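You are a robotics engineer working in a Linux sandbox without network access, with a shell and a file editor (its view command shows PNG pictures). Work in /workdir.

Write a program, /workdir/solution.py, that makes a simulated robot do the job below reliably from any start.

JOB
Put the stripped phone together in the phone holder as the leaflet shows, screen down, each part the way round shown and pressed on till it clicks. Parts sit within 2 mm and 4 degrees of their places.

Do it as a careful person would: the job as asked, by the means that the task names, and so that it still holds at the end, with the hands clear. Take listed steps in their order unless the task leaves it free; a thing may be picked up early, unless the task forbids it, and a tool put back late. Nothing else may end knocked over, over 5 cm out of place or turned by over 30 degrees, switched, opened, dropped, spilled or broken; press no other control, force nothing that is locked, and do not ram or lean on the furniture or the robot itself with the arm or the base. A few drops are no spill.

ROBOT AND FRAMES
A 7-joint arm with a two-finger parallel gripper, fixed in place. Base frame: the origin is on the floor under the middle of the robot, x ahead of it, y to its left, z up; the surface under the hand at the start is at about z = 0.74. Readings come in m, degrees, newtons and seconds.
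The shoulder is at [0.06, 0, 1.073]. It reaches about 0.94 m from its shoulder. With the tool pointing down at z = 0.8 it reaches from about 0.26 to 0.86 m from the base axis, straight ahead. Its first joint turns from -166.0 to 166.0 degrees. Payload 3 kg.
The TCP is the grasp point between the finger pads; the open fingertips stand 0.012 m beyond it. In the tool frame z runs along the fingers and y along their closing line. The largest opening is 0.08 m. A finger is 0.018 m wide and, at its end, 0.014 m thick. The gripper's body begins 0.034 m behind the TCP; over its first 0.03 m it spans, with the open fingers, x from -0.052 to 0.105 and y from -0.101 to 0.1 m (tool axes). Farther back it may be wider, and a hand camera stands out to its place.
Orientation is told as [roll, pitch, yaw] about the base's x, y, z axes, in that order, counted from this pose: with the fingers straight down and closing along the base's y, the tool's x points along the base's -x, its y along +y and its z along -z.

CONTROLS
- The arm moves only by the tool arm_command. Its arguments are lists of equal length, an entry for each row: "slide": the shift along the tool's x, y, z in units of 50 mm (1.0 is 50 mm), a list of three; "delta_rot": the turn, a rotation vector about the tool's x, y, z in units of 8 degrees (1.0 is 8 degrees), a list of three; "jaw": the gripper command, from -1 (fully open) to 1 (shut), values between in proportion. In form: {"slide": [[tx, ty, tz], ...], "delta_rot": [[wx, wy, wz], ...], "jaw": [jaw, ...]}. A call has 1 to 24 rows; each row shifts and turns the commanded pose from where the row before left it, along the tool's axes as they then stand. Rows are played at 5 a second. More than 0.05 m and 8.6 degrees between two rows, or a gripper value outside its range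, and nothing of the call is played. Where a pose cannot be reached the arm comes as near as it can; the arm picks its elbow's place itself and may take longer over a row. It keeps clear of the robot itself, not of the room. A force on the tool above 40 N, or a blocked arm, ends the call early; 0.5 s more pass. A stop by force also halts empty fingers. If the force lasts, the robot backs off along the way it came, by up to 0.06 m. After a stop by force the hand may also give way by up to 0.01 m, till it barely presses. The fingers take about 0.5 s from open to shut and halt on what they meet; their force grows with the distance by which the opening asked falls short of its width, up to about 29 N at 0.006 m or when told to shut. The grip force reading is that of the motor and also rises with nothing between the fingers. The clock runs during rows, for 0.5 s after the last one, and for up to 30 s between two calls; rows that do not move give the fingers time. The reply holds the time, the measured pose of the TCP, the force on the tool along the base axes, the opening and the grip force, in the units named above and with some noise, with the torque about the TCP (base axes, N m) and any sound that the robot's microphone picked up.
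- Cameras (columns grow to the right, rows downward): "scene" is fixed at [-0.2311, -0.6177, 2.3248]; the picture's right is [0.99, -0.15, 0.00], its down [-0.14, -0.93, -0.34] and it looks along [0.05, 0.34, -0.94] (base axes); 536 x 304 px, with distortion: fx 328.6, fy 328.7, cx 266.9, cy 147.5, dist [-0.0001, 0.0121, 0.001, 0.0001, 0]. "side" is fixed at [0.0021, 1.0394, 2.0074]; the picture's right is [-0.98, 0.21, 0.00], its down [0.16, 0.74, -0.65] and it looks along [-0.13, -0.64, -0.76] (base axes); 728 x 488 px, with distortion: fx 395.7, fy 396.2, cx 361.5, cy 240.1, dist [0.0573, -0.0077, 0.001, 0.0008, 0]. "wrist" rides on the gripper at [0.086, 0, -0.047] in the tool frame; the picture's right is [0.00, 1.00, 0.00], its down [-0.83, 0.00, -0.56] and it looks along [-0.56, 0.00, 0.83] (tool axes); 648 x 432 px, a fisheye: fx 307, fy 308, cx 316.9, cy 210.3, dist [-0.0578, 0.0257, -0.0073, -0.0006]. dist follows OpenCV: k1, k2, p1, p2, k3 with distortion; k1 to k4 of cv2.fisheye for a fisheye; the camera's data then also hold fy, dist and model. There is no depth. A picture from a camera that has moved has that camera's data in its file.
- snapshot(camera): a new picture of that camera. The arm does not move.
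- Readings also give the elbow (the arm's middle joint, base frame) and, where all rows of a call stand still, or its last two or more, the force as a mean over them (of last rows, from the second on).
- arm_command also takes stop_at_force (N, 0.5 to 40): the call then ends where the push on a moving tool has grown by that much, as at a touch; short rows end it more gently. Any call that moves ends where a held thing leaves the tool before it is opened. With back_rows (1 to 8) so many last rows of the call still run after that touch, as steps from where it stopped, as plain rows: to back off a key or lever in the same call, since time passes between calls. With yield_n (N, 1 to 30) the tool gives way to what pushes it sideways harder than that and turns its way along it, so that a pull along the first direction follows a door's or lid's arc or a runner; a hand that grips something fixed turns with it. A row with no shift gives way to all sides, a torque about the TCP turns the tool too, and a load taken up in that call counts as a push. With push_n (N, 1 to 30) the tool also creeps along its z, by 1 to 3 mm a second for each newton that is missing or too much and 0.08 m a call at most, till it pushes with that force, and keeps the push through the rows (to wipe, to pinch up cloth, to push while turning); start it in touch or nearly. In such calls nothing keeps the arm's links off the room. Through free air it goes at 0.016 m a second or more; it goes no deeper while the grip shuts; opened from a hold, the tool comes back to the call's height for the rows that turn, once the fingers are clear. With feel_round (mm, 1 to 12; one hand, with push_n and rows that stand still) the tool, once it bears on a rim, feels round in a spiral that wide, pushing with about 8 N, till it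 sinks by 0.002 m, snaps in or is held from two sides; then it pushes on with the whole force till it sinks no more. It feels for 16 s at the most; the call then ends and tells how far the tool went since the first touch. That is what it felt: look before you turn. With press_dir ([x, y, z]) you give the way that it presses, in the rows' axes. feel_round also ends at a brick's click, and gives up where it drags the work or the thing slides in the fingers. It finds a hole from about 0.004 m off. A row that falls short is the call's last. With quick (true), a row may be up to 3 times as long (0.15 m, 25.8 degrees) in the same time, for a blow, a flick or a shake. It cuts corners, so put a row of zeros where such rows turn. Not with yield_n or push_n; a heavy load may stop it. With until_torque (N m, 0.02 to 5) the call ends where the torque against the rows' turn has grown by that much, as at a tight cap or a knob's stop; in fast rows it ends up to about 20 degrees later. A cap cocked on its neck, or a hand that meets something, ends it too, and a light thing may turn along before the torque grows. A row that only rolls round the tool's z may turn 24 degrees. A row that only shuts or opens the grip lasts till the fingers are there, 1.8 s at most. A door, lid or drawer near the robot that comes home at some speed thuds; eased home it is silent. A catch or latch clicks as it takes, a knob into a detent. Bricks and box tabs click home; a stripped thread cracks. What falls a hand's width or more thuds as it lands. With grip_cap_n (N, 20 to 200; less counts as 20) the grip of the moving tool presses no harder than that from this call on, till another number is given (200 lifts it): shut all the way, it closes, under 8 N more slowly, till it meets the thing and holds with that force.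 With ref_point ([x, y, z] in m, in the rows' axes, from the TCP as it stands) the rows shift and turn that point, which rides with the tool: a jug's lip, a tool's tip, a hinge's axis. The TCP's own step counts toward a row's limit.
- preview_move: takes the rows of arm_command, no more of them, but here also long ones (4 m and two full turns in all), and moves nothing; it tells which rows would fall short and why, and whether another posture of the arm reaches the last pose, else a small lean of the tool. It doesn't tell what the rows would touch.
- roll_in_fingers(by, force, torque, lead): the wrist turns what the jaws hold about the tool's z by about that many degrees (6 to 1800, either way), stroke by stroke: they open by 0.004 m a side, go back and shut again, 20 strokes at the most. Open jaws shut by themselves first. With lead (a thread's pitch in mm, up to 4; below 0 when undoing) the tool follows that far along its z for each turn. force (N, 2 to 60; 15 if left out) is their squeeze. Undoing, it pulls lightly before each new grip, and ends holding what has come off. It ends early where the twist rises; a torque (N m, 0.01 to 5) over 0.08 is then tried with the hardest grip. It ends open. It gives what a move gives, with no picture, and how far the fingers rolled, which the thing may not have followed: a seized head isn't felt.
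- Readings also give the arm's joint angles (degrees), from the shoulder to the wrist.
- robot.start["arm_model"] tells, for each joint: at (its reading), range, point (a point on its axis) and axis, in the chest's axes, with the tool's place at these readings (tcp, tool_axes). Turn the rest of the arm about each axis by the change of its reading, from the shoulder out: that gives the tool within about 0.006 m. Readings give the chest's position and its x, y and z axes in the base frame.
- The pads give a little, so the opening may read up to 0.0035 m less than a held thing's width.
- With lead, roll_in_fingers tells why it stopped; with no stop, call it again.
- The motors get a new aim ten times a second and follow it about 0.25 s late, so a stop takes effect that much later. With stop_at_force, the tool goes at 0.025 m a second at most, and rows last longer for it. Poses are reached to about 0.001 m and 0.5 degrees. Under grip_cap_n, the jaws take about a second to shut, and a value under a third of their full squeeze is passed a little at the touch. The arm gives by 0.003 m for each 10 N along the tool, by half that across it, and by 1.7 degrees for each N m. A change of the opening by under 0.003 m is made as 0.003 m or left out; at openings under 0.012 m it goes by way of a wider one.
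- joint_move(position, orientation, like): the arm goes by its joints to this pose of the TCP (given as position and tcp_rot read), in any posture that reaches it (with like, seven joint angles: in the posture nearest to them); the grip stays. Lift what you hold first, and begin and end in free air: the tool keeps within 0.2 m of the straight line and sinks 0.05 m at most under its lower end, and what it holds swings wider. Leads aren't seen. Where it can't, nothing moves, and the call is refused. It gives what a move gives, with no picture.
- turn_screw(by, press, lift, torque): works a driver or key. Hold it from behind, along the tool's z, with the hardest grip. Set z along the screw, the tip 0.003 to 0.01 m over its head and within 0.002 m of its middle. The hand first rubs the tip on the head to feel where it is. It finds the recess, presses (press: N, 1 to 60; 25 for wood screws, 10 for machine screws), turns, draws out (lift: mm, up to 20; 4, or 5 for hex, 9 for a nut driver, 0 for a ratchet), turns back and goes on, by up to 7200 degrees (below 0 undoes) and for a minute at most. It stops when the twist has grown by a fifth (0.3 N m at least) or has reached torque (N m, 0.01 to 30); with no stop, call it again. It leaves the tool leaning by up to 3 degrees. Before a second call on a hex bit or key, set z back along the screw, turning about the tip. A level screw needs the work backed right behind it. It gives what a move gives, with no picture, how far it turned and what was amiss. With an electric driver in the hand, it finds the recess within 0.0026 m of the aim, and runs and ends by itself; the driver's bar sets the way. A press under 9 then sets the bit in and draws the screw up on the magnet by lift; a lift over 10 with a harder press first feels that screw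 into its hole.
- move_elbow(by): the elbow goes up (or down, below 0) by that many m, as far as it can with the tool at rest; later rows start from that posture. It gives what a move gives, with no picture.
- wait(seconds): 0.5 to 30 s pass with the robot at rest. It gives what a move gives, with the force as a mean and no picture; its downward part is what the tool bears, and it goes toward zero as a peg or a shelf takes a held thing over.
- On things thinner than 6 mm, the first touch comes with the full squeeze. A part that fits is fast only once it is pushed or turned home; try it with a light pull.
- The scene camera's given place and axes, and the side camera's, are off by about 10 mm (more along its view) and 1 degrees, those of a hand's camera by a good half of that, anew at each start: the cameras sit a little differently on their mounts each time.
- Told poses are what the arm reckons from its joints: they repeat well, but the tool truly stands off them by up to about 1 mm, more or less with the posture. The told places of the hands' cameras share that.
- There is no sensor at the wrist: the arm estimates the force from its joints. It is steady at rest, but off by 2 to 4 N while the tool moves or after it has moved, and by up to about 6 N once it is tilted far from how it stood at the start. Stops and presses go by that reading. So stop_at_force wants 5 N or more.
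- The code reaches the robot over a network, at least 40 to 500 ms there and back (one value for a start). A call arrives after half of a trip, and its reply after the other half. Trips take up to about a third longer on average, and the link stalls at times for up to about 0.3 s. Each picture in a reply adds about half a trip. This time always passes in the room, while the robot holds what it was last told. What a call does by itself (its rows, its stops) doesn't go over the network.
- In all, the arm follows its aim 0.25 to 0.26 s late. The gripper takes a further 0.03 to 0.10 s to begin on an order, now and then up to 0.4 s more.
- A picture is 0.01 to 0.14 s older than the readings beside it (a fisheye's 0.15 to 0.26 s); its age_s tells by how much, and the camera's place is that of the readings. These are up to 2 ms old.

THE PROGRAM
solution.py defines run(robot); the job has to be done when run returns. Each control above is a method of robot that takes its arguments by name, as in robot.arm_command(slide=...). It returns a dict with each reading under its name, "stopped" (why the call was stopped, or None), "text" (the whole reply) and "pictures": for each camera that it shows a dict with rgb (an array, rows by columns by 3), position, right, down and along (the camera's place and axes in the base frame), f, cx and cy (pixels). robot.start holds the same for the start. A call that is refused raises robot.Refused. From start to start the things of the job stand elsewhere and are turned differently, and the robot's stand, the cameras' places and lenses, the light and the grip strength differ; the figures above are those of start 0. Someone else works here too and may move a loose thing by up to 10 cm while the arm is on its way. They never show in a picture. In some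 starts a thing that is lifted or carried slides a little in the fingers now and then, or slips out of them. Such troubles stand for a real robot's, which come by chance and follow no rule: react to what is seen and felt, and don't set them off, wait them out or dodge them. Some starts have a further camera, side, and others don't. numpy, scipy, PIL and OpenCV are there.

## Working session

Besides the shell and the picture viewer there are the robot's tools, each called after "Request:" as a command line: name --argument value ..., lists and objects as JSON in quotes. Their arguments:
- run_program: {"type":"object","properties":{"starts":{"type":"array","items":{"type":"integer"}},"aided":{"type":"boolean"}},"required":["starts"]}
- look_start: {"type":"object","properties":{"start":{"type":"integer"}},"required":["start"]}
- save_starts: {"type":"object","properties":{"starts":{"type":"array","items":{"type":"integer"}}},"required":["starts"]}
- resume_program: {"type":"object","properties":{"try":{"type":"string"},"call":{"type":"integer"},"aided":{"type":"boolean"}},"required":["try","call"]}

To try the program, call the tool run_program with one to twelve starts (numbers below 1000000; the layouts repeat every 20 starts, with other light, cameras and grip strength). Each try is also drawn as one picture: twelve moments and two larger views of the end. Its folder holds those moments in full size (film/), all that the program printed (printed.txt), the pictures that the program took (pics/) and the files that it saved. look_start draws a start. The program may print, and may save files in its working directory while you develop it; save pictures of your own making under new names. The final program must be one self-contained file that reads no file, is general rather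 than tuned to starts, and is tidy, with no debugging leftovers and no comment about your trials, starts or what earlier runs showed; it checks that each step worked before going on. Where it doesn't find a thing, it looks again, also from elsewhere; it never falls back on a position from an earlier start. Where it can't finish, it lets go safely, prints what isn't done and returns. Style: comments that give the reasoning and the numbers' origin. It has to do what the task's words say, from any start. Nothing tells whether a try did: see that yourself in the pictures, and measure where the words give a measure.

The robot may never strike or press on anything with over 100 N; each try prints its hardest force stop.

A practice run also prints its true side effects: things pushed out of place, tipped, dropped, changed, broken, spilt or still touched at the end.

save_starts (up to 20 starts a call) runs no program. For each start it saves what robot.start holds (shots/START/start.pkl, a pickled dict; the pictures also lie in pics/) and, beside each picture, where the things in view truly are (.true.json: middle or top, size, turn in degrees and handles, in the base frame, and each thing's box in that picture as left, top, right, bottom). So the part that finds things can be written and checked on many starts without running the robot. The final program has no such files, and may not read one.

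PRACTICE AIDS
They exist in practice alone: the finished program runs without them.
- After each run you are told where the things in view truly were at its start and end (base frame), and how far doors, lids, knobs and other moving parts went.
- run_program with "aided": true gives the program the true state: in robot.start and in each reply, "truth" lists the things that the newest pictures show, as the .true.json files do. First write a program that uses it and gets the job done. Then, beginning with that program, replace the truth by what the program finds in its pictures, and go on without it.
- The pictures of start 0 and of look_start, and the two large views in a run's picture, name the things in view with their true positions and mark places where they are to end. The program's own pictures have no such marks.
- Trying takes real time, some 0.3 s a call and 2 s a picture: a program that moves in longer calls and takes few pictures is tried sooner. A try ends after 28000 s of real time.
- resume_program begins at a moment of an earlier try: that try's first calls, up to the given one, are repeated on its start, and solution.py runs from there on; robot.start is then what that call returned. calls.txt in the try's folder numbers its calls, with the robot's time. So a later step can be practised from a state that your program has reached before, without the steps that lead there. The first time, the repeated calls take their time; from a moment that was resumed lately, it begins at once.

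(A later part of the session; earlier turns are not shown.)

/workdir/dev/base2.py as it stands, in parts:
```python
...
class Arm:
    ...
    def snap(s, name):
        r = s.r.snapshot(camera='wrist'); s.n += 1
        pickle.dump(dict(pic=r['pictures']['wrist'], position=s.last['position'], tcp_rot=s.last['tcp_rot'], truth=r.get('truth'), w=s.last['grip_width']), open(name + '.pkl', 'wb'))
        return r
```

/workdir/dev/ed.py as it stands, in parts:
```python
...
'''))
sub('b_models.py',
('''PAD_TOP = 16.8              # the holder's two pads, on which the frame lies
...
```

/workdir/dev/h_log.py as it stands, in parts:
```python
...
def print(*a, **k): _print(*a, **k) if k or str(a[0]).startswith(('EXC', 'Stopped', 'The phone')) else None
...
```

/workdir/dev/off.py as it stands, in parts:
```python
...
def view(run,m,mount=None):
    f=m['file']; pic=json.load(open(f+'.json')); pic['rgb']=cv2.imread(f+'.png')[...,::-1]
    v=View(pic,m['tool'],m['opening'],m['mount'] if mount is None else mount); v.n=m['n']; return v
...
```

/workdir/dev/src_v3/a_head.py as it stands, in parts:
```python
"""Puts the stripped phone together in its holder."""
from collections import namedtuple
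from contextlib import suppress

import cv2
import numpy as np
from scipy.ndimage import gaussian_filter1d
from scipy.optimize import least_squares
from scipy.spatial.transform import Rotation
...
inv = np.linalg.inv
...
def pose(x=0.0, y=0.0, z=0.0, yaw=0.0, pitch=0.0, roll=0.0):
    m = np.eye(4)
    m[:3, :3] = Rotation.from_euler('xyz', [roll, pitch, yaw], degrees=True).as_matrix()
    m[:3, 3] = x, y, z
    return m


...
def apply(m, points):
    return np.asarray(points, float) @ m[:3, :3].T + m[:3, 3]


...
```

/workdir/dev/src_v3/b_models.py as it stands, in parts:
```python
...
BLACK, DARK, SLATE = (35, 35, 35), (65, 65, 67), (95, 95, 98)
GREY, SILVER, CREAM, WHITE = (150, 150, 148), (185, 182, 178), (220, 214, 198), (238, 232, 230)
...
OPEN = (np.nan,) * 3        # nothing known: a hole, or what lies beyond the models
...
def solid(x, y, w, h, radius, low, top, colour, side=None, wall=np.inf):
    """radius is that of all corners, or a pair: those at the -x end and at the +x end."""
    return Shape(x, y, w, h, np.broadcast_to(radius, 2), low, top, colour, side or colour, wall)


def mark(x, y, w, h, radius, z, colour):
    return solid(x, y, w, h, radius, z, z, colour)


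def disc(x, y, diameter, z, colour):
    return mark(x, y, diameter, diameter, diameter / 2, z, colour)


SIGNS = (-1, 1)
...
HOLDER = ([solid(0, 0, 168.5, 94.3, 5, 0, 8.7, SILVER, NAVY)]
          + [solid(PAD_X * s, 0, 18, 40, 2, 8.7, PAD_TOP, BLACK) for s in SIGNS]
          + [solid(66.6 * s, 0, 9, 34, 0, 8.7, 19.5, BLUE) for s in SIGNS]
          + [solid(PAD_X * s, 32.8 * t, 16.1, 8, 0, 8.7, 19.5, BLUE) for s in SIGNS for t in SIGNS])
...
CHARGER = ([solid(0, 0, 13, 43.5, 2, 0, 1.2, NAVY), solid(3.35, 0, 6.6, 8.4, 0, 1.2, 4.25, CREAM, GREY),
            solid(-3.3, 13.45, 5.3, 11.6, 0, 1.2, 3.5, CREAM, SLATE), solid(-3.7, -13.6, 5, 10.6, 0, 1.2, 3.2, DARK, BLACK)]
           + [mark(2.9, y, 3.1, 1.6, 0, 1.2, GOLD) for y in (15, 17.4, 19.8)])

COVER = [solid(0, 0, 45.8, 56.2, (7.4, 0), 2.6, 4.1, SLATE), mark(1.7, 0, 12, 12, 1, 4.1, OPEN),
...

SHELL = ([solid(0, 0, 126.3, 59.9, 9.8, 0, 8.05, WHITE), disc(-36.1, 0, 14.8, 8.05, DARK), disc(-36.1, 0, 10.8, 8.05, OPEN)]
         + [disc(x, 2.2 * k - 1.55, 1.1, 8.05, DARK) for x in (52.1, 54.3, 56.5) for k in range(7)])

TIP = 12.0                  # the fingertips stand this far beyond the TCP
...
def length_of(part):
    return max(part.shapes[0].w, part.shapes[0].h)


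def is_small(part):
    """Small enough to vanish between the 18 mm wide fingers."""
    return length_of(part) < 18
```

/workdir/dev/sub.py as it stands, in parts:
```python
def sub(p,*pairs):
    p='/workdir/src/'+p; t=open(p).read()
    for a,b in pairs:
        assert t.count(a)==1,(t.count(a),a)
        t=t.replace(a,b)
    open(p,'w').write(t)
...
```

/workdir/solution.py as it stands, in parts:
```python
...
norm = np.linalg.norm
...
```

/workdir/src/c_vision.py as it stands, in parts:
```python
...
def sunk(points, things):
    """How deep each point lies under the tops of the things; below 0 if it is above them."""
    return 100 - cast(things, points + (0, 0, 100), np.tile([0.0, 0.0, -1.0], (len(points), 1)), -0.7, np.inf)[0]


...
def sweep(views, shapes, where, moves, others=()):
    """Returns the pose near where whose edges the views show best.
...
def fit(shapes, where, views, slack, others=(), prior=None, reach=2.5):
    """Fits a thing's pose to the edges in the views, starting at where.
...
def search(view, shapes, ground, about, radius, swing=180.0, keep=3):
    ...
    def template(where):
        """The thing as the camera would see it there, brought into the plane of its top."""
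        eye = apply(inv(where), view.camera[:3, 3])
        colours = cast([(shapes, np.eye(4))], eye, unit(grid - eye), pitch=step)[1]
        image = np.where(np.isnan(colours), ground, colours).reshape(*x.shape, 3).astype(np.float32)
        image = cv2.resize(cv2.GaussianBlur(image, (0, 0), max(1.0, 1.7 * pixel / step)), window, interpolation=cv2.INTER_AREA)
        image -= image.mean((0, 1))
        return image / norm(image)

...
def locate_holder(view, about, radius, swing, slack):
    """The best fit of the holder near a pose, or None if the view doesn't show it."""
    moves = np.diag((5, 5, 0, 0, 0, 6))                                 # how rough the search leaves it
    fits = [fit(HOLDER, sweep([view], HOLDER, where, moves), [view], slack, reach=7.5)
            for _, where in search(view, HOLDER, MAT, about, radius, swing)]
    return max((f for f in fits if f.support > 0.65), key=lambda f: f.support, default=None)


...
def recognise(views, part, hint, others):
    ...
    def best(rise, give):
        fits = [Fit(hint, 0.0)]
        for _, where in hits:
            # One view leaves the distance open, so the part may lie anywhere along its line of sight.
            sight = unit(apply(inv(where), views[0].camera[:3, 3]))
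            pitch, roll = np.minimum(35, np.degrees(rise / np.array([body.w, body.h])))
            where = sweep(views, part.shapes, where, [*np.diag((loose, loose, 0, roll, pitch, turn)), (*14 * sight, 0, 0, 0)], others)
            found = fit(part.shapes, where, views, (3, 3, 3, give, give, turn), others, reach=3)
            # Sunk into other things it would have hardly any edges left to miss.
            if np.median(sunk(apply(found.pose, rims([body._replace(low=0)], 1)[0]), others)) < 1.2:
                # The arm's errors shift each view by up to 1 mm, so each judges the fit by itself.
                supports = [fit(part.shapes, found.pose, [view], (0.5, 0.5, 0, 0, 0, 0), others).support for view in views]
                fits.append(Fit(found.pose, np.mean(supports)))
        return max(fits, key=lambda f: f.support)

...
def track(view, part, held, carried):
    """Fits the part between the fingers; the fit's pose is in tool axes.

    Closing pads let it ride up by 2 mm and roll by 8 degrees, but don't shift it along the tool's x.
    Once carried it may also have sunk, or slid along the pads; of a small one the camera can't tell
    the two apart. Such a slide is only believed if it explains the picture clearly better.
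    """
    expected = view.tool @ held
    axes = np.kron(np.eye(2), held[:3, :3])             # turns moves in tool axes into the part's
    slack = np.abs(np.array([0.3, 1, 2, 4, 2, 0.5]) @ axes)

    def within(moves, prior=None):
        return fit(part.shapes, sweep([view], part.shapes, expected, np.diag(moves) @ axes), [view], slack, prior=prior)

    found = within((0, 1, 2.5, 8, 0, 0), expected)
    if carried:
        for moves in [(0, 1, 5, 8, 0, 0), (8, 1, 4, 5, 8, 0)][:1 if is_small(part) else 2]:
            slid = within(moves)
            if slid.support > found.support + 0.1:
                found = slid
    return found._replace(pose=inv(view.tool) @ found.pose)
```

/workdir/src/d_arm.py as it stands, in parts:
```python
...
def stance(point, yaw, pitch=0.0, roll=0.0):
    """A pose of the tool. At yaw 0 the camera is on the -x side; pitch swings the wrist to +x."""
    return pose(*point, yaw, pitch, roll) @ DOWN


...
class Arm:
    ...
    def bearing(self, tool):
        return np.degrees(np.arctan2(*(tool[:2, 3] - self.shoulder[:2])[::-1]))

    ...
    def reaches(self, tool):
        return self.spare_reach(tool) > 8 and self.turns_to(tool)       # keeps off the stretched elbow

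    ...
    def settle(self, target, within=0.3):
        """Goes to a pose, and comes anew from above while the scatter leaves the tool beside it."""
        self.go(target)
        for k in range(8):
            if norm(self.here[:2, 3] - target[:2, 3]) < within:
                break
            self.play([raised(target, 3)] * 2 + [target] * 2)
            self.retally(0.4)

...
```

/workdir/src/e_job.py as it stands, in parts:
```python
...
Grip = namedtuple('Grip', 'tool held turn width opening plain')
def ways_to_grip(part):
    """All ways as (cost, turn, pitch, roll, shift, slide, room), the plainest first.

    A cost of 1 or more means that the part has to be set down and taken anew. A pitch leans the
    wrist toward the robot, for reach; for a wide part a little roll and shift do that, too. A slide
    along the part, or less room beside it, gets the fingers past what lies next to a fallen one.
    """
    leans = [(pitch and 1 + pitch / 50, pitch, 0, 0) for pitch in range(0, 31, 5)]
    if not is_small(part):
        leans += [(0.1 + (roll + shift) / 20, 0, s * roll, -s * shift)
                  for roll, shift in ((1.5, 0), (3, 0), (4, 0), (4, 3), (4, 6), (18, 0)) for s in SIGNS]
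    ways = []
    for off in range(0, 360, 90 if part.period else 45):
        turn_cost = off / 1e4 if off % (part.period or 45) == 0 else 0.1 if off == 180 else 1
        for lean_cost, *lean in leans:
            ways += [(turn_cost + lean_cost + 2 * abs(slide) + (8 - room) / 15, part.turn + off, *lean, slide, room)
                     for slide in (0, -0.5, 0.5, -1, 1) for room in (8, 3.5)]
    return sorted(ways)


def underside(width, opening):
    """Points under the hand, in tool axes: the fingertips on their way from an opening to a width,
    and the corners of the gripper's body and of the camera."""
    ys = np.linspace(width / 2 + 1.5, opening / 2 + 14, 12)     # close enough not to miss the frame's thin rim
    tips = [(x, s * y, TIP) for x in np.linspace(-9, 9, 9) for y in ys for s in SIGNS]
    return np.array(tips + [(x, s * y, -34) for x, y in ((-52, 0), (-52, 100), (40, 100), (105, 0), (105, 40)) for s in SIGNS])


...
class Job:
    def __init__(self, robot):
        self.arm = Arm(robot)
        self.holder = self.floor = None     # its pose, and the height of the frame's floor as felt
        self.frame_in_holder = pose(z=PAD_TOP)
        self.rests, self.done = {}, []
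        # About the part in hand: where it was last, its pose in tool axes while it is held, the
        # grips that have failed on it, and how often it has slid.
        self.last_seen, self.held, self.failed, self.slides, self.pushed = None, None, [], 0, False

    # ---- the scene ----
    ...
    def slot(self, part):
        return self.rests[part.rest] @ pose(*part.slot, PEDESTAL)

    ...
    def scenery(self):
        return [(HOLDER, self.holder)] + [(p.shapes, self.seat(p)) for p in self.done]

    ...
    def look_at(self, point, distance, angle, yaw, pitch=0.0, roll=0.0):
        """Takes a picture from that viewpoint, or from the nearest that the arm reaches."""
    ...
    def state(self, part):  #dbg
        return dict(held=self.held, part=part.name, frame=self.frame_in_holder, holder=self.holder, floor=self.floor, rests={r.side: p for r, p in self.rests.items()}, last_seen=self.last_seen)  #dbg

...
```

```bash
cd /workdir && sed -n 830,1245p solution.py
```

```text
    def obstacles(self, part, where):
        """What the hand may meet round a part. The mat, the rests' plates and the frame's floor are
        put 1.5 mm too low, since the fingers are to feel their way down to these. Its rim is put a
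        little high: a finger that bears on it tips the loose frame, and the other then catches it."""
        tray = [FRAME[0]._replace(top=FLOOR - 1.5), FRAME[1]._replace(top=RIM + 0.3)]
        things = [(tray if shapes is FRAME else shapes, place) for shapes, place in self.scenery()]
        things.append(([mark(0, 0, 2000, 2000, 0, -1.5, MAT)], self.holder))
        things += [([mark(0, 0, rest.w, rest.h, 0, REST_TOP - 1.5, CREAM)], place) for rest, place in self.rests.items()]
        for k, other in enumerate(PARTS):
            if other.rest in self.rests and not (other is part and self.in_slot(part, where)):
                # A pedestal is three quarters as large as its part.
                scale, top = (1, top_of(other)) if k > len(self.done) else (0.75, 0)
                things.append(([mark(0, 0, scale * other.shapes[0].w, scale * other.shapes[0].h, 0, top, CREAM)], self.slot(other)))
        return things

    def look_at(self, point, distance, angle, yaw, pitch=0.0, roll=0.0):
        """Takes a picture from that viewpoint, or from the nearest that the arm reaches."""
        arm = self.arm
        tool = viewpoint(point, distance, angle, yaw, pitch, roll)
        if not arm.turns_to(tool):
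            tool = viewpoint(point, distance, angle, arm.bearing(tool))
        while arm.spare_reach(tool) < 8:
            tool = pose(*5 * unit(arm.shoulder - tool[:3, 3])) @ tool
        arm.travel(tool, TABLE + 60 if self.holder is None else self.clear)
        return arm.look()

    def find_holder(self):
        arm = self.arm

        def views():
            yield arm.view_of(arm.robot.start)
            for bearing in (0, 45, 90, -45, -90):
                yield self.look_at(apply(pose(yaw=bearing), (550, 0, TABLE)), 400, 20, bearing)

        for view in views():
            for _, where in search(view, HOLDER, MAT, pose(400, 0, TABLE), 600, 90):
                found = locate_holder(self.look_at(where[:3, 3], 350, 25, arm.bearing(where)), where, 60, 15, (15, 15, 15, 3, 3, 8))
                if found:
                    # The holder is the same both ways round; the leaflet shows it as seen from the robot.
                    holder = levelled(found.pose)
                    self.holder = holder if holder[:2, 1] @ holder[:2, 3] > 0 else holder @ pose(yaw=180)
                    return
        raise GiveUp('the phone holder is not to be found')

    def calibrate(self):
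        """Finds the camera's true seat on the hand, and the holder's pose, from views of the holder.

        A wrong seat makes the holder seem to move as the hand turns, leans or goes along it. That
        leaves the heights in doubt by 1 or 2 mm, which a touch on one of its pads settles.
        """
        arm, rough, told, sights = self.arm, self.holder, self.arm.mount, []

        def solve(height, doubt):
            def disagreement(x):
                holder, mount = rough @ pose(*x[:4]), told @ nudge(x[4:])
                return np.concatenate([gap(holder, tool @ mount @ seen) / VIEW_DOUBT for tool, seen in sights]
                                      + [x[4:] / MOUNT_DOUBT, [(holder[2, 3] - height) / doubt]])

            best = least_squares(disagreement, np.zeros(10), loss='soft_l1').x
            self.holder, arm.mount = rough @ pose(*best[:4]), told @ nudge(best[4:])

        for k, (x, y, turn, distance, angle, pitch) in enumerate(2 * CALIBRATION):
            if k >= len(CALIBRATION) and len(sights) >= 8:      # the second round makes up for lost views
                break
            point, yaw = apply(self.holder, (x, y, PAD_TOP)), yaw_of(rough) + turn + 15 * (k // len(CALIBRATION))
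            if not arm.reaches(viewpoint(point, distance, angle, yaw, pitch)):
                continue
            view = self.look_at(point, distance, angle, yaw, pitch)
            found = locate_holder(view, self.holder, 25, 8, (10, 10, 15, 3, 3, 5))
            if found:
                sights.append((view.tool, inv(view.camera) @ found.pose))
                solve(TABLE, 30)
        if len(sights) < 5:
            raise GiveUp('the camera does not see the phone holder well enough')

        over_pad = stance(apply(self.holder, (-PAD_X, 0, PAD_TOP + TIP + 5)), yaw_of(self.holder) + 180)
        arm.jaw = 1
        arm.travel(over_pad, self.clear)
        if arm.descend(over_pad[2, 3] - 12, 1.3, lambda gain: gain > 7) <= 7:
            raise GiveUp('the phone holder is not felt where it is seen')
        solve(arm.here[2, 3] - TIP - PAD_TOP, 0.05)
        self.floor = self.holder[2, 3] + PAD_TOP + FLOOR

    # ---- finding a part ----

    def hints(self, part):
        """Rough poses at which the part may be, the likeliest first; looks round for more as needed."""
        side, lookouts = part.rest.side, []
        if self.last_seen is not None:
            yield self.last_seen
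            lookouts.append((*apply(inv(self.holder), self.last_seen[:3, 3])[:2], 200, 90))
        if part.rest in self.rests:
            yield self.slot(part)
        # Over its rest, the middle and the other rest; then closer and from another side.
        lookouts += [(235 * k * side, -15, 270, 180) for k in (1, 0, -1)]
        lookouts += [(110 * k * side, y, 180, 90) for k in (1, 2, 0, 3, -1, -2, -3) for y in (-110, 20)]
        for x, y, distance, turn in lookouts:
            about = self.holder @ pose(x, y, PEDESTAL)
            view = self.look_at(about[:3, 3], distance, 22, yaw_of(about) + turn)
            areas = [(CREAM, about, 0.65 * distance), (MAT, about, 0.65 * distance)]
            if not is_small(part):
                areas.append((None, about, 0.65 * distance))
            if np.hypot(x, y) < 150:
                areas.append((SLATE if is_small(part) else None, self.holder @ pose(z=PAD_TOP + FLOOR), 70))
            hits = [hit for area in areas for hit in search(view, part.shapes, *area, part.period / 2, 4)]
            yield from (where for likeness, where in sorted(hits, key=lambda hit: -hit[0]) if likeness > 0.35)

    def inspect(self, part, hint):
        """Looks closely at a place; returns the part's pose if it lies there."""
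        arm, hint, steep = self.arm, levelled(hint), None
        others = self.scenery() if norm(hint[:2, 3] - self.holder[:2, 3]) < 140 + length_of(part) else []
        # Two views only give a true distance if the hand is turned the same way in both, as for the
        # grip. So the first is taken again if it shows the part turned otherwise.
        for last in (False, False, True):
            grip = self.plan_grip(part, hint, [])
            if grip is None:
                return None
            if last or steep and norm(gap(steep.tool, grip.tool)[3:]) < 15:
                break
            arm.jaw = 1 - max(grip.opening, 20) / 40
            steep = self.look_at(hint[:3, 3], 120 if is_small(part) else 170, 18, *angles_of(grip.tool))
            found = recognise([steep], part, hint, others)[0]
            if found.support < 0.4:
                return None
            # One view gives no good height, so the hint only moves onto the part's line of sight.
            hint = levelled(raised(found.pose, hint[2, 3] - found.pose[2, 3], steep.camera[:3, 3] - found.pose[:3, 3]))
        arm.jaw = 1 - grip.opening / 40
        arm.travel(raised(grip.tool, max(24, self.clear - grip.tool[2, 3])), 0)
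        views = [steep, arm.look()]
        found, merit = recognise(views, part, hint, others)
        if found.support < 0.5:             # which is more than it gets the wrong way round or upside down
            return None
        # A small part is much like the other three, or a chip on a board. So away from its own place
        # it has to fit well, to lie where nothing else does, and to fit better than the others.
        obstacles, rivals = self.obstacles(part, found.pose), [p for p in PARTS if is_small(p) and p is not part]
        if is_small(part) and not self.in_slot(part, found.pose) and (
                found.support < 0.6 or sunk(found.pose[None, :3, 3], obstacles)[0] > 2.5
                or any(recognise(views, rival, hint, others)[1] > merit for rival in rivals)):
            return None
        grip = self.plan_grip(part, found.pose, obstacles)
        if grip is None:
            raise GiveUp('the %s lies out of reach' % part.name)
        # What errors the camera has left cancel if the last look is taken from right over the grip.
        over = raised(grip.tool, 24, found.pose[:3, 2])
        if norm(gap(views[1].tool, over)) > 7:
            arm.jaw = 1 - grip.opening / 40
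            arm.travel(over, self.clear)
            views.append(arm.look())
            found = fit(part.shapes, found.pose, views, (2, 2, 2, 1, 1, 3 if part.period else 0), others, reach=4)
        return fit(part.shapes, found.pose, views[-1:], (0.3, 0.3, 0.1, 0, 0, 0), others).pose

    def find(self, part):
        passed = []
        for hint in self.hints(part):
            if all(norm(hint[:2, 3] - other) > 5 for other in passed[-20:]):
                where = self.inspect(part, hint)
                if where is not None:
                    break
                passed.append(hint[:2, 3])
        else:
            raise GiveUp('the %s is not to be found' % part.name)
        # A part that still lies level on its pedestal tells where its rest is, and so the others.
        if (self.last_seen is None and part.period == 360 and tilt_of(where) < 4
                and abs(where[2, 3] - self.holder[2, 3] - PEDESTAL) < 2.5):
            self.rests[part.rest] = levelled(where) @ inv(pose(*part.slot, where[2, 3] - self.holder[2, 3]))
        self.last_seen = where
        return where

    # ---- handling it ----

    def plan_grip(self, part, where, obstacles):
        """The best grip within reach, or None. Each mm that obstacles keep the fingertips too high costs 1."""
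        body, best, grip = part.shapes[0], np.inf, None
        for cost, turn, pitch, roll, shift, slide, room in ways_to_grip(part):
            if cost >= best:
                break
            width, along = (body.h, body.w) if turn % 180 == 0 else (body.w, body.h)
            opening, plain = min(80, width + room + 2 * abs(shift)), cost < 1 and tilt_of(where) < 4
            # Off its pedestal only the rounded ends of the fingers would meet a board's thin edge,
            # and squeeze it out. So there it is taken by the shields on it, up to 7 mm narrower.
            shields = body.top < 2 and turn % 180 == 0 and not self.in_slot(part, where)
            tip = 1.1 if shields else part.tip
            upright = where @ pose(yaw=turn) @ stance((slide * max(9, 0.35 * along), 0, tip), 0)
            tool = upright @ pose(pitch=pitch) @ pose(roll=-roll) @ pose(0, shift, -TIP)
            # A rolled hand puts one finger low, where it could catch the loose frame; so only at need.
            needless = roll and tilt_of(where) < 10 and self.arm.reaches(upright @ pose(z=-TIP))
            if needless or width > 72 or not self.arm.reaches(tool):
                continue
            lack = max(0, sunk(apply(tool, underside(width - 7 * shields, opening)), obstacles).max() + 0.4)
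            tool = raised(tool, lack, where[:3, 2])
            shallow = lack > 0.8 if shields else tip + lack > top_of(part) - 1.2       # under 1.2 mm of it is held
            cost += lack + 5 * shallow + 2 * sum(norm(gap(tool, old)) < 4 for old in self.failed)
            if cost < best:
                # The pads will centre and square the part. If it looks the same at this turn, so be it.
                turn = part.turn if (turn - part.turn) % (part.period or 45) == 0 else turn
                x, _, z = apply(inv(tool), where[:3, 3])
                best, grip = cost, Grip(tool, pose(x, 0, z) @ inv(stance((0, 0, 0), turn, pitch)), turn, width, opening, plain)
        return grip

    def pick(self, part, where):
        """Grips the part and lifts it a little; returns its fit in the fingers."""
        arm, self.pushed = self.arm, False
        grip, up = self.plan_grip(part, where, self.obstacles(part, where)), where[:3, 2]
        if grip is None:
            raise Trouble('it is out of reach')
        self.failed.append(grip.tool)
        arm.jaw = 1 - grip.opening / 40
        # In its slot the fingers have free way to its top; elsewhere they feel their way from afar.
        start = raised(grip.tool, top_of(part) - part.tip + 2 if self.in_slot(part, where) else 20, up)
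        if norm(gap(arm.aim, start)[3:]) > 10:
            arm.travel(raised(start, 10, up), self.clear)
        arm.settle(start)
        gain = arm.descend(grip.tool[2, 3], 2.5, touched, up)
        if gain > 2.5:      # eases off, lest the closing fingers jam on the ground; the arm gives 0.3 mm for each N
            arm.play([raised(arm.aim, 0.3 * (gain - 1), up)] * 2)
        if apply(inv(where) @ arm.here, (0, 0, TIP))[2] > top_of(part) - 0.7:
            raise Trouble('the fingers do not get down beside it')

        # Jaws told to shut all the way can wedge a small part out from under them. 2.7 mm under its
        # width gives a firm grip; a board caught by its shields is up to 6 mm narrower.
        for k in range(1 if is_small(part) else 3):
            arm.set_jaws(grip.width - 2.7 - 3.2 * k, rows=6, grip_cap_n=20)
            if arm.grips:
                break
        if not arm.grips or arm.opening > grip.width + 1:
            raise Trouble('it is not between the fingers')
        x, _, z = apply(inv(arm.here), where[:3, 3])
        self.held = pose(x - grip.held[0, 3], 0, z - grip.held[2, 3]) @ grip.held
        seen = track(arm.look(), part, pose(z=-0.7) @ self.held, False)
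        if not self.done and seen.support > 0.5:
            # The frame is centred between the pads, so it shows the camera's last sideways error.
            back = pose(y=-np.clip(seen.pose[1, 3], -1, 1))
            arm.mount, seen = back @ arm.mount, seen._replace(pose=back @ seen.pose)
        arm.go(raised(arm.aim, 9, up), step=3, still=0)
        self.failed.pop()
        # A small part is placed by where it was seen to lie, so it has to have stayed there.
        if not grip.plain or is_small(part) and abs(seen.pose[2, 3] - self.held[2, 3] + 0.4) > 1.3:
            raise Trouble('it has to be taken anew')
        return seen


    def lower(self, place, above):
        """Lowers the held part from above a place till it or the fingers touch."""
        arm, target = self.arm, place @ inv(self.held)
        arm.settle(raised(target, above))
        arm.descend(target[2, 3] - 6, 1.2, touched)

    def release(self, place):
        self.held, self.last_seen = None, place
        self.arm.set_jaws(self.arm.opening + 5)

    def lay_aside(self, part):
        """Lays the held part on the mat in front of the holder, where it can be taken anew."""
        arm, body = self.arm, part.shapes[0]
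        points = np.vstack([underside(arm.opening, arm.opening + 8), apply(self.held, rims([body._replace(low=0)], 2)[0])])
        places = [self.holder @ pose(x, y, 0, yaw) for y in (-105, -125) for x in (0, -30, 30) for yaw in (0, 180, 90, 270)]
        things = [thing for thing in self.obstacles(part, places[0]) if thing[0][0].colour != MAT]
        place = min(places, key=lambda p: max(0, sunk(apply(p @ inv(self.held), points), things).max()) + 100 * (not arm.reaches(p @ inv(self.held))))
        arm.travel(raised(place @ inv(self.held), 20), self.clear)
        self.lower(place, 12)
        self.release(place)

    def let_go(self, part):
        """After trouble: gets the hand empty and clear."""
        arm = self.arm
        arm.play([arm.aim] * 2)
        if self.held is not None and arm.grips and not arm.clicked:
            self.lay_aside(part)
        else:
            if self.held is not None:       # it has slipped out, and may lie right below
                below = arm.here @ self.held
                drop = -sunk(below[None, :3, 3], self.scenery())[0]
                self.held, self.last_seen = None, raised(below, -min(drop, below[2, 3] - self.holder[2, 3] - PEDESTAL))
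            if arm.grips:
                arm.set_jaws(arm.opening + 5)
        arm.go(raised(arm.aim, 20, -arm.aim[:3, 2]), step=5)

    def watch(self, part, before):
        """Looks at the part in the fingers; raises Trouble if it can't go in as it is held."""
        view = self.arm.look()
        seen = track(view, part, before.pose, True)
        if not self.arm.grips:
            raise Trouble('it is no longer held')
        # One that has only sunk is still over its seat. After a slide along the pads one view doesn't
        # place it well enough; but should that happen again and again, the fit has to do.
        if (abs(seen.pose[0, 3] - before.pose[0, 3]) > 1 or seen.support < 0.3) and self.slides < 3:
            self.slides += 1
            raise Trouble('it has slid in the fingers')
        return view, seen

    def place(self, part, seen):
        """Carries the part to its seat and lets it go there; seen is its fit when it was gripped."""
        arm = self.arm
        if not arm.reaches(self.seat(part) @ inv(self.held)):
            raise Trouble('it has to be taken anew')
        arm.travel(raised(self.seat(part) @ inv(self.held), 20), self.clear)
        view, seen = self.watch(part, seen)
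        lean = np.zeros(6)
        if not is_small(part) and seen.support > 0.45:
            # A lean of up to 3 degrees is within the fit's doubt, and the seat takes it out.
            lean[3:5] = np.clip(gap(self.held, seen.pose)[3:5], -3, 3)
            self.held = seen.pose
        else:
            self.held = pose(z=max(0, seen.pose[2, 3] - self.held[2, 3])) @ self.held

        # The arm's errors depend on its posture, so the holder is measured again from here.
        holder = fit(HOLDER, self.holder, [view], (1, 1, 0.5, 0, 0, 0.5), self.scenery()[1:] + [(part.shapes, view.tool @ self.held)], reach=5)
        if holder.support > 0.5:
            self.holder = holder.pose
        self.lower(self.seat(part) @ nudge(lean), 6)
        self.watch(part, seen)
        self.release(self.seat(part))

    def square(self, part):
        """A small part may have dropped askew, since the fingertips stop on the frame's rim. It is
        taken again by its top, which squares it, and nudged down."""
        arm, seat, width = self.arm, self.seat(part), part.shapes[0].w
        tool = stance([*seat[:2, 3], self.floor + part.seat[2] + 3.4 + TIP], yaw_of(seat) + part.turn)
        if norm(gap(arm.aim, tool)) > 6:
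            arm.jaw = 1 - (width + 6) / 40
            arm.travel(raised(tool, 6), tool[2, 3] + 12)
            arm.descend(tool[2, 3], 1.5, touched)
        else:
            arm.settle(tool)
        arm.set_jaws(width - 2.7, rows=6)
        arm.descend(tool[2, 3] - 5, 1, lambda gain: gain > 7 or arm.clicked)
        arm.set_jaws(width + 4)

    def press(self, part):
        """Presses the part with the fingertips; returns how far it stays proud of its home.

        On its clips a part stands 1 to 2 mm proud, and the stiffest clips need 26 N. One that stands
        higher lies on something else and isn't forced. After the click 7 N seat it fully.
        """
        arm, seat, home = self.arm, self.seat(part), self.floor + part.pressed + TIP

        def enough(gain):
            on_clips = -1 < arm.here[2, 3] - home < 2.2
            return gain > (7 if arm.clicked or not self.done else 30 if on_clips else 14)

        arm.go(raised(arm.here, max(5, home + 7 - arm.here[2, 3])), step=4, still=0)
        arm.set_jaws(part.spread)
        arm.settle(stance([*seat[:2, 3], home + 3.5], yaw_of(seat) + part.turn), 0.7)
        arm.descend(home - 18, 1.3, enough)
        proud = arm.here[2, 3] - home
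        arm.go(raised(arm.here, 20), step=5, still=0)
        return proud

    def check(self, part):
        """Looks whether the part lies in its seat; returns its pose in the holder."""
        seat, self.arm.jaw = self.seat(part), 0
        view = self.look_at(seat[:3, 3], 130, 18, yaw_of(seat) + part.turn)
        turn = 4 if part.period else 0
        rough = sweep([view], part.shapes, seat, np.diag((6, 6, 0, 0, 0, turn)), self.scenery())
        found = fit(part.shapes, rough, [view], (1, 1, 0.3, 0.1, 0.1, turn), self.scenery())
        holder = fit(HOLDER, self.holder, [view], (1, 1, 0.5, 0, 0, 0.5), self.scenery()[1:] + [(part.shapes, found.pose)]).pose
        off = gap(holder @ inv(self.holder) @ seat, found.pose)
        if found.support < 0.5 or norm(off[:2]) > 1.3 or abs(off[5]) > 3:
            raise Trouble('it is not in its seat')
        return inv(holder) @ found.pose

    def put_in(self, part):
        """One attempt at a part; raises Trouble unless it ends up home."""
        arm = self.arm
        # A part that has slipped out right over its seat needs no more than the press. A small dark
        # one hardly shows there, so the fingers feel for it instead.
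        if self.pushed or self.last_seen is None or not (is_small(part) and self.over_seat(part, self.last_seen)):
            where = self.find(part)
            if self.pushed or not self.over_seat(part, where):
                self.place(part, self.pick(part, where))
        self.last_seen, self.pushed = self.seat(part), True
        if is_small(part) and part.period and not arm.clicked:
            self.square(part)
        proud = self.press(part)
        if arm.clicked:
            return
        # The frame has no clips; on the holder's blocks it would stand over 1 mm proud.
        if not -1.5 < proud < (0.6 if self.done else 0.9):
            raise Trouble('it has not gone home')
        found = self.check(part)
        if not self.done:
            self.frame_in_holder, self.floor = pose(*found[:2, 3], PAD_TOP, yaw_of(found)), self.floor + proud

    def mount_part(self, part):
        arm = self.arm
        self.last_seen, self.failed, self.slides, self.pushed, arm.clicks = None, [], 0, False, 0
        for attempt in range(ATTEMPTS):
            try:
                if attempt:
                    self.let_go(part)
                if not arm.clicked:
                    self.put_in(part)
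                self.done.append(part)
                return
            except (Trouble, arm.robot.Refused) as trouble:
                arm.aim = arm.here
                print('%s: %s' % (part.name, trouble))
        raise GiveUp('the %s could not be put in' % part.name)


def run(robot):
    job = Job(robot)
    try:
        job.find_holder()
        job.calibrate()
        for part in PARTS:
            job.mount_part(part)
        print('The phone is put together.')
    except (GiveUp, Trouble, robot.Refused) as reason:
        print('Stopped, since %s. Not put in: %s.' % (reason, ', '.join(p.name for p in PARTS[len(job.done):])))
        if job.floor is not None:
            with suppress(Trouble, robot.Refused):
                job.let_go(PARTS[len(job.done)])
    if job.floor is not None:
        with suppress(Trouble, robot.Refused):
            job.arm.go(raised(job.arm.aim, max(0, job.clear + 100 - job.arm.aim[2, 3])))
```

```bash
cd /workdir && cat dev/sub.py && cat dev/build.py && cat dev/brief.sh && awk 'length > 124 {print FILENAME": "FNR": "length}' src/*.py && grep -n '#dbg' src/*.py | cut -c1-170
```

```text
def sub(p,*pairs):
    p='/workdir/src/'+p; t=open(p).read()
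    for a,b in pairs:
        assert t.count(a)==1,(t.count(a),a)
        t=t.replace(a,b)
    open(p,'w').write(t)
def between(p,a,b,new):
    p='/workdir/src/'+p; t=open(p).read(); i=t.index(a); j=t.index(b,i) if b else len(t)
    open(p,'w').write(t[:i]+new+t[j:])
import glob,sys,re
t=''.join(open(f).read() for f in sorted(glob.glob('/workdir/src/*.py')))
clean=''.join(l for l in t.splitlines(True) if not l.rstrip().endswith('#dbg'))
open('/workdir/dev/prog.py','w').write(clean)
if len(sys.argv)>1:
    if sys.argv[1]=='-': open('/workdir/solution.py','w').write(clean)
    else: open('/workdir/solution.py','w').write(t+''.join(open(f).read() for f in sys.argv[1:]))
# brief.sh RUN : outcome lines with their troubles
for d in /workdir/runs/$1_*; do echo "$(basename $d): $(grep -c 'RESULT.*True' $d/log.txt) clicks; $(tail -1 $d/log.txt); $(grep ^holder $d/log.txt | cut -c7-140)"
awk '/^====/{t="";p=$2" "$3} /TROUBLE/{s=$0; sub(/ *TROUBLE /,"",s); sub(/the arm stopped: stopped in row [0-9]*: /,"",s); sub(/; the commanded.*one/,"",s); sub(/it has to be taken anew/,"anew",s); sub(/INJECTED drop/,"inj",s); t=t" | "substr(s,1,60)} /^OUTCOME/{print "  " substr($0,9) t; t=""} /RESULT.*True/{if(t!="" && '${2:-0}'){print "  " p t; t=""}}' $d/log.txt; done
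src/c_vision.py: 264: 127
src/c_vision.py: 325: 134
src/d_arm.py: 154: 126
src/e_job.py: 37: 127
src/e_job.py: 108: 132
src/e_job.py: 132: 132
src/e_job.py: 156: 170
src/e_job.py: 206: 147
src/e_job.py: 302: 127
src/e_job.py: 311: 173
src/e_job.py: 333: 125
src/e_job.py: 353: 199
src/e_job.py: 373: 150
src/e_job.py: 398: 153
src/e_job.py: 425: 143
src/e_job.py: 469: 125
src/e_job.py: 481: 128
src/d_arm.py:154:            self.trace += '%.1f:%.0f%s ' % (self.here[2, 3] - height, gain, '*' if 'snap' in self.reply['text'] else '')  #dbg
src/d_arm.py:157:    trace = ''  #dbg
src/e_job.py:156:            if len(sights) > 7: log('  solved', ps(self.holder), 'mount', best[4:], len(sights), np.abs(disagreement(best)[:-7].reshape(-1, 6) * VIEW_DOU
src/e_job.py:166:            log('  view', k, found and (gap(self.holder, found.pose), '%.2f' % found.support))  #dbg
src/e_job.py:176:        arm.trace = ''  #dbg
src/e_job.py:179:        seen = self.holder[2, 3]  #dbg
src/e_job.py:182:        log('holder', ps(self.holder), 'felt - seen %.1f' % (self.holder[2, 3] - seen), arm.trace)  #dbg
src/e_job.py:206:            log('  overview', round(x), round(y), ' '.join('%.2f(%.0f %.0f)' % (s, *apply(inv(self.holder), w[:3, 3])[:2]) for s, w in hits))  #dbg
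src/e_job.py:224:            log('  inspect', ps(inv(self.holder) @ hint), ps(inv(self.holder) @ found.pose), '%.2f' % found.support)  #dbg
src/e_job.py:233:        log('  recognised', (ps(inv(self.holder) @ found.pose), '%.2f' % found.support), '%.2f' % merit)  #dbg
src/e_job.py:242:            log('  doubted')  #dbg
src/e_job.py:254:            log('  again', ps(inv(self.holder) @ found.pose), '%.2f' % found.support)  #dbg
src/e_job.py:311:        log('  grip', grip.turn, ps(inv(where) @ grip.tool @ pose(z=TIP) @ DOWN), 'opening %.1f' % grip.opening, grip.plain, 'spare %.0f' % arm.spare_rea
src/e_job.py:319:        arm.trace = ''  #dbg
src/e_job.py:323:        log('  descent', arm.trace, gap(grip.tool, arm.here)[:3])  #dbg
src/e_job.py:333:        log('  gripped %.1f of %.1f, %.0f N, load %.0f' % (arm.opening, grip.width, arm.reply['grip_force'], arm.load))  #dbg
src/e_job.py:338:        arm.label, arm.extra = 'gripped', self.state(part)  #dbg
src/e_job.py:340:        log('  in hand', (seen.pose - self.held)[:3, 3], gap(self.held, seen.pose)[3:], '%.2f' % seen.support)  #dbg
src/e_job.py:352:    def state(self, part):  #dbg
src/e_job.py:353:        return dict(held=self.held, part=part.name, frame=self.frame_in_holder, holder=self.holder, floor=self.floor, rests={r.side: p for r, p in self.r
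src/e_job.py:359:        arm.trace = ''  #dbg
src/e_job.py:361:        log('  down', gap(target, arm.here), arm.trace)  #dbg
src/e_job.py:374:        log('  lay aside', ps(inv(self.holder) @ place))  #dbg
src/e_job.py:398:        log('  watch', (seen.pose - before.pose)[:3, 3], gap(before.pose, seen.pose)[3:], '%.2f' % seen.support, 'opening %.1f' % self.arm.opening)  #dbg
src/e_job.py:414:        arm.label, arm.extra = 'hover', self.state(part)  #dbg
src/e_job.py:426:        log('  holder at hover', gap(self.holder, holder.pose), '%.2f' % holder.support)  #dbg
src/e_job.py:430:        arm.label, arm.extra = 'bottom', self.state(part)  #dbg
src/e_job.py:446:        arm.trace = ''  #dbg
src/e_job.py:448:        log('  square', arm.opening, gap(tool, arm.here)[:3], arm.trace)  #dbg
src/e_job.py:466:        arm.trace = ''  #dbg
src/e_job.py:469:        log('  press', ' '.join('%.1f:%s' % (float(s.split(':')[0]) - 18, s.split(':')[1]) for s in arm.trace.split()))  #dbg
src/e_job.py:476:        self.arm.label = 'check'  #dbg
src/e_job.py:483:        log('  check', off[[0, 1, 5]], '%.2f' % found.support)  #dbg
src/e_job.py:501:        log('  RESULT', part.name, 'proud %.1f' % proud, arm.clicked)  #dbg
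src/e_job.py:513:        log('====', part.name, arm.robot.n)  #dbg
src/e_job.py:526:                log('  TROUBLE', trouble, arm.robot.n)  #dbg
```

```bash
cd /workdir && cp -r src dev/src_v4 && cd dev && cat > /tmp/tidy.py <<'EOF'
import sys; sys.path.insert(0,'/workdir/dev')
from sub import *
sub('a_head.py',('"""Puts the stripped phone together in its holder."""',
'''"""Puts the stripped phone together in its holder.

Only the wrist camera is used: at about 1 mm a pixel or less it resolves the small parts, which the
fixed cameras don't. Its seat on the hand is first calibrated on the holder. Then, in the leaflet's
order, each part is found by fitting a model of it to the pictures, gripped, looked at in the fingers,
lowered into its seat by touch, and pressed with the fingertips till its clips are heard to snap.
After any trouble the hand is emptied and the part is looked for anew.
"""'''))
sub('b_models.py',
('''SHELL = ([solid(0, 0, 126.3, 59.9, 9.8, 0, 8.05, WHITE), disc(-36.1, 0, 14.8, 8.05, DARK), disc(-36.1, 0, 10.8, 8.05, OPEN)]
''','''SHELL = ([solid(0, 0, 126.3, 59.9, 9.8, 0, 8.05, WHITE),
          disc(-36.1, 0, 14.8, 8.05, DARK), disc(-36.1, 0, 10.8, 8.05, OPEN)]
'''),
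('''            solid(-3.3, 13.45, 5.3, 11.6, 0, 1.2, 3.5, CREAM, SLATE), solid(-3.7, -13.6, 5, 10.6, 0, 1.2, 3.2, DARK, BLACK)]
''','''            solid(-3.3, 13.45, 5.3, 11.6, 0, 1.2, 3.5, CREAM, SLATE),
            solid(-3.7, -13.6, 5, 10.6, 0, 1.2, 3.2, DARK, BLACK)]
'''),
('''    return length_of(part) < 18
''','''    return length_of(part) < 18

'''))
sub('c_vision.py',
('''        image = cv2.resize(cv2.GaussianBlur(image, (0, 0), max(1.0, 1.7 * pixel / step)), window, interpolation=cv2.INTER_AREA)
''','''        image = cv2.GaussianBlur(image, (0, 0), max(1.0, 1.7 * pixel / step))       # as soft as the picture
        image = cv2.resize(image, window, interpolation=cv2.INTER_AREA)
'''),
('''            where = sweep(views, part.shapes, where, [*np.diag((loose, loose, 0, roll, pitch, turn)), (*14 * sight, 0, 0, 0)], others)
''','''            moves = [*np.diag((loose, loose, 0, roll, pitch, turn)), (*14 * sight, 0, 0, 0)]
            where = sweep(views, part.shapes, where, moves, others)
'''),
('''    return found._replace(pose=inv(view.tool) @ found.pose)
''','''    return found._replace(pose=inv(view.tool) @ found.pose)

'''))
sub('e_job.py',
('''    A cost of 1 or more means that the part has to be set down and taken anew. A pitch leans the
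    wrist toward the robot, for reach; for a wide part a little roll and shift do that, too. A slide
    along the part, or less room beside it, gets the fingers past what lies next to a fallen one.
''','''    A cost of 1 or more means that the part has to be set down and taken anew. A pitch leans the
    wrist toward the robot, for reach; for a wide part a little roll and shift do that, too, and a
    large roll stands the hand up over one that leans steeply. A slide along the part, or less room
    beside it, gets the fingers past what lies next to a fallen one.
'''),
('''    return np.array(tips + [(x, s * y, -34) for x, y in ((-52, 0), (-52, 100), (40, 100), (105, 0), (105, 40)) for s in SIGNS])
''','''    corners = [(-52, 0), (-52, 100), (40, 100), (105, 0), (105, 40)]
    return np.array(tips + [(x, s * y, -34) for x, y in corners for s in SIGNS])
'''),
('''        # About the part in hand: where it was last, its pose in tool axes while it is held, the
        # grips that have failed on it, and how often it has slid.
        self.last_seen, self.held, self.failed, self.slides, self.pushed = None, None, [], 0, False
''','''        # About the part whose turn it is:
        self.last_seen = None               # where it was last
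        self.held = None                    # its pose in tool axes while it is held
        self.failed = []                    # the grips that have failed on it
        self.slides = 0                     # how often it has slid in the fingers
        self.pushed = False                 # whether it has been pressed as it lies, so that it needs a new grip
'''),
('''                things.append(([mark(0, 0, scale * other.shapes[0].w, scale * other.shapes[0].h, 0, top, CREAM)], self.slot(other)))
''','''                body = other.shapes[0]
                things.append(([mark(0, 0, scale * body.w, scale * body.h, 0, top, CREAM)], self.slot(other)))
'''),
('''                found = locate_holder(self.look_at(where[:3, 3], 350, 25, arm.bearing(where)), where, 60, 15, (15, 15, 15, 3, 3, 8))
''','''                closer = self.look_at(where[:3, 3], 350, 25, arm.bearing(where))
                found = locate_holder(closer, where, 60, 15, (15, 15, 15, 3, 3, 8))
'''),
('''        place = min(places, key=lambda p: max(0, sunk(apply(p @ inv(self.held), points), things).max()) + 100 * (not arm.reaches(p @ inv(self.held))))
''','''
        def hindrance(place):
            tool = place @ inv(self.held)
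            return not arm.reaches(tool), max(0, sunk(apply(tool, points), things).max())

        place = min(places, key=hindrance)
'''),
('''        holder = fit(HOLDER, self.holder, [view], (1, 1, 0.5, 0, 0, 0.5), self.scenery()[1:] + [(part.shapes, view.tool @ self.held)], reach=5)
''','''        others = self.scenery()[1:] + [(part.shapes, view.tool @ self.held)]
        holder = fit(HOLDER, self.holder, [view], (1, 1, 0.5, 0, 0, 0.5), others, reach=5)
'''),
('''        holder = fit(HOLDER, self.holder, [view], (1, 1, 0.5, 0, 0, 0.5), self.scenery()[1:] + [(part.shapes, found.pose)]).pose
''','''        others = self.scenery()[1:] + [(part.shapes, found.pose)]
        holder = fit(HOLDER, self.holder, [view], (1, 1, 0.5, 0, 0, 0.5), others).pose
'''),
('''                best, grip = cost, Grip(tool, pose(x, 0, z) @ inv(stance((0, 0, 0), turn, pitch)), turn, width, opening, plain)
''','''                held = pose(x, 0, z) @ inv(stance((0, 0, 0), turn, pitch))
                best, grip = cost, Grip(tool, held, turn, width, opening, plain)
'''))
EOF
python /tmp/tidy.py && cd .. && sed -n 345,358p src/e_job.py && tail -5 src/d_arm.py | cat -A | cut -c1-80 && head -5 src/e_job.py | cat -A | cut -c1-60
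```

```text
        self.held = pose(x - grip.held[0, 3], 0, z - grip.held[2, 3]) @ grip.held
        arm.label, arm.extra = 'gripped', self.state(part)  #dbg
        seen = track(arm.look(), part, pose(z=-0.7) @ self.held, False)
        log('  in hand', (seen.pose - self.held)[:3, 3], gap(self.held, seen.pose)[3:], '%.2f' % seen.support)  #dbg
        if not self.done and seen.support > 0.5:
            # The frame is centred between the pads, so it shows the camera's last sideways error.
            back = pose(y=-np.clip(seen.pose[1, 3], -1, 1))
            arm.mount, seen = back @ arm.mount, seen._replace(pose=back @ seen.pose)
        arm.go(raised(arm.aim, 9, up), step=3, still=0)
        self.failed.pop()
        # A small part is placed by where it was seen to lie, so it has to have stayed there.
        if not grip.plain or is_small(part) and abs(seen.pose[2, 3] - self.held[2, 3] + 0.4) > 1.3:
            raise Trouble('it has to be taken anew')
        return seen
    tool = stance((0, 0, 0), yaw, pitch, roll)$
    lens = np.array([86.0, 0.0, -47.0])     # in tool axes, as the task tells$
    sight = lens + distance * np.array([-np.sin(np.radians(angle)), 0, np.cos(np
    return pose(*(point - apply(tool, sight))) @ tool$
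$
$
$
# ----------------------------------------------------------
# Choosing a grip$
# ----------------------------------------------------------
```

```bash
cd /workdir && sed -n 356,368p src/e_job.py | cut -c1-100 | cat -A | cut -c1-100
```

```text
        if not grip.plain or is_small(part) and abs(seen.pose[2, 3] - self.held[2, 3] + 0.4) > 1.3:$
            raise Trouble('it has to be taken anew')$
        return seen$
$
    def state(self, part):  #dbg$
        return dict(held=self.held, part=part.name, frame=self.frame_in_holder, holder=self.holder, 
$
    def lower(self, place, above):$
        """Lowers the held part from above a place till it or the fingers touch."""$
        arm, target = self.arm, place @ inv(self.held)$
        arm.settle(raised(target, above))$
        arm.trace = ''  #dbg$
        arm.descend(target[2, 3] - 6, 1.2, touched)$
```

```bash
cd /workdir/dev && cat > /tmp/tidy2.py <<'EOF'
import sys; sys.path.insert(0,'/workdir/dev')
from sub import *
sub('a_head.py',('''Only the wrist camera is used: at about 1 mm a pixel or less it resolves the small parts, which the
fixed cameras don't. Its seat on the hand is first calibrated on the holder. Then, in the leaflet's
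order, each part is found by fitting a model of it to the pictures, gripped, looked at in the fingers,
lowered into its seat by touch, and pressed with the fingertips till its clips are heard to snap.
''','''Only the wrist camera is used: close up a pixel of it covers 0.5 mm, one of the fixed cameras 4 mm or
more. Its seat on the hand is first calibrated on the holder. Then, in the leaflet's order, each part
is found by fitting a model of it to the pictures, gripped, looked at in the fingers, lowered into its
seat by touch, and pressed with the fingertips till its clips are heard to snap.
'''))
t=open('/workdir/src/e_job.py').read()
t=t.replace("        return seen\n\n    def state(self, part):  #dbg\n","        return seen\n  #dbg\n    def state(self, part):  #dbg\n")
t=t[1:] if t.startswith('\n\n#') else t
open('/workdir/src/e_job.py','w').write(t)
EOF
python /tmp/tidy2.py && cd .. && python dev/build.py - && python - <<'EOF'
import ast,re
src=open('/workdir/solution.py').read()
tree=ast.parse(src)
# unused top-level names / methods / locals
names=[]
for n in ast.walk(tree):
    if isinstance(n,(ast.FunctionDef,ast.ClassDef)): names.append(n.name)
    if isinstance(n,ast.Name) and isinstance(n.ctx,ast.Store): names.append(n.id)
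    if isinstance(n,ast.Attribute) and isinstance(n.ctx,ast.Store): names.append(n.attr)
for k in sorted(set(names)):
    if len(re.findall(r'\b%s\b'%k,src))<2: print('once:',k)
for f in ast.walk(tree):
    if isinstance(f,ast.FunctionDef):
        st={n.id for n in ast.walk(f) if isinstance(n,ast.Name) and isinstance(n.ctx,ast.Store)}|{a.arg for a in f.args.args}
        ld={n.id for n in ast.walk(f) if isinstance(n,ast.Name) and isinstance(n.ctx,ast.Load)}
        u=st-ld-{'_','self'}
        if u: print(f.name,u)
print(max(map(len,src.splitlines())), re.findall(r'\n{4,}',src), [l for l in src.splitlines() if 'log(' in l and 'np.log' not in l], 'truth' in src, 'open(' in src)
EOF
```

```text
once: run
settle {'k'}
124 [] [] False False
```

```bash
cd /workdir/dev && python - <<'EOF'
from sub import *
sub('d_arm.py',('''        for k in range(8):
            if norm(self.here''','''        for _ in range(8):
            if norm(self.here'''))
EOF
cd .. && python dev/build.py - && python -c "import ast;ast.parse(open('solution.py').read())" && cp solution.py dev/solution_v4.py && md5sum solution.py
```

```text
4f229056ab3da6e0b56c81f6b3fbc8d6  solution.py
```

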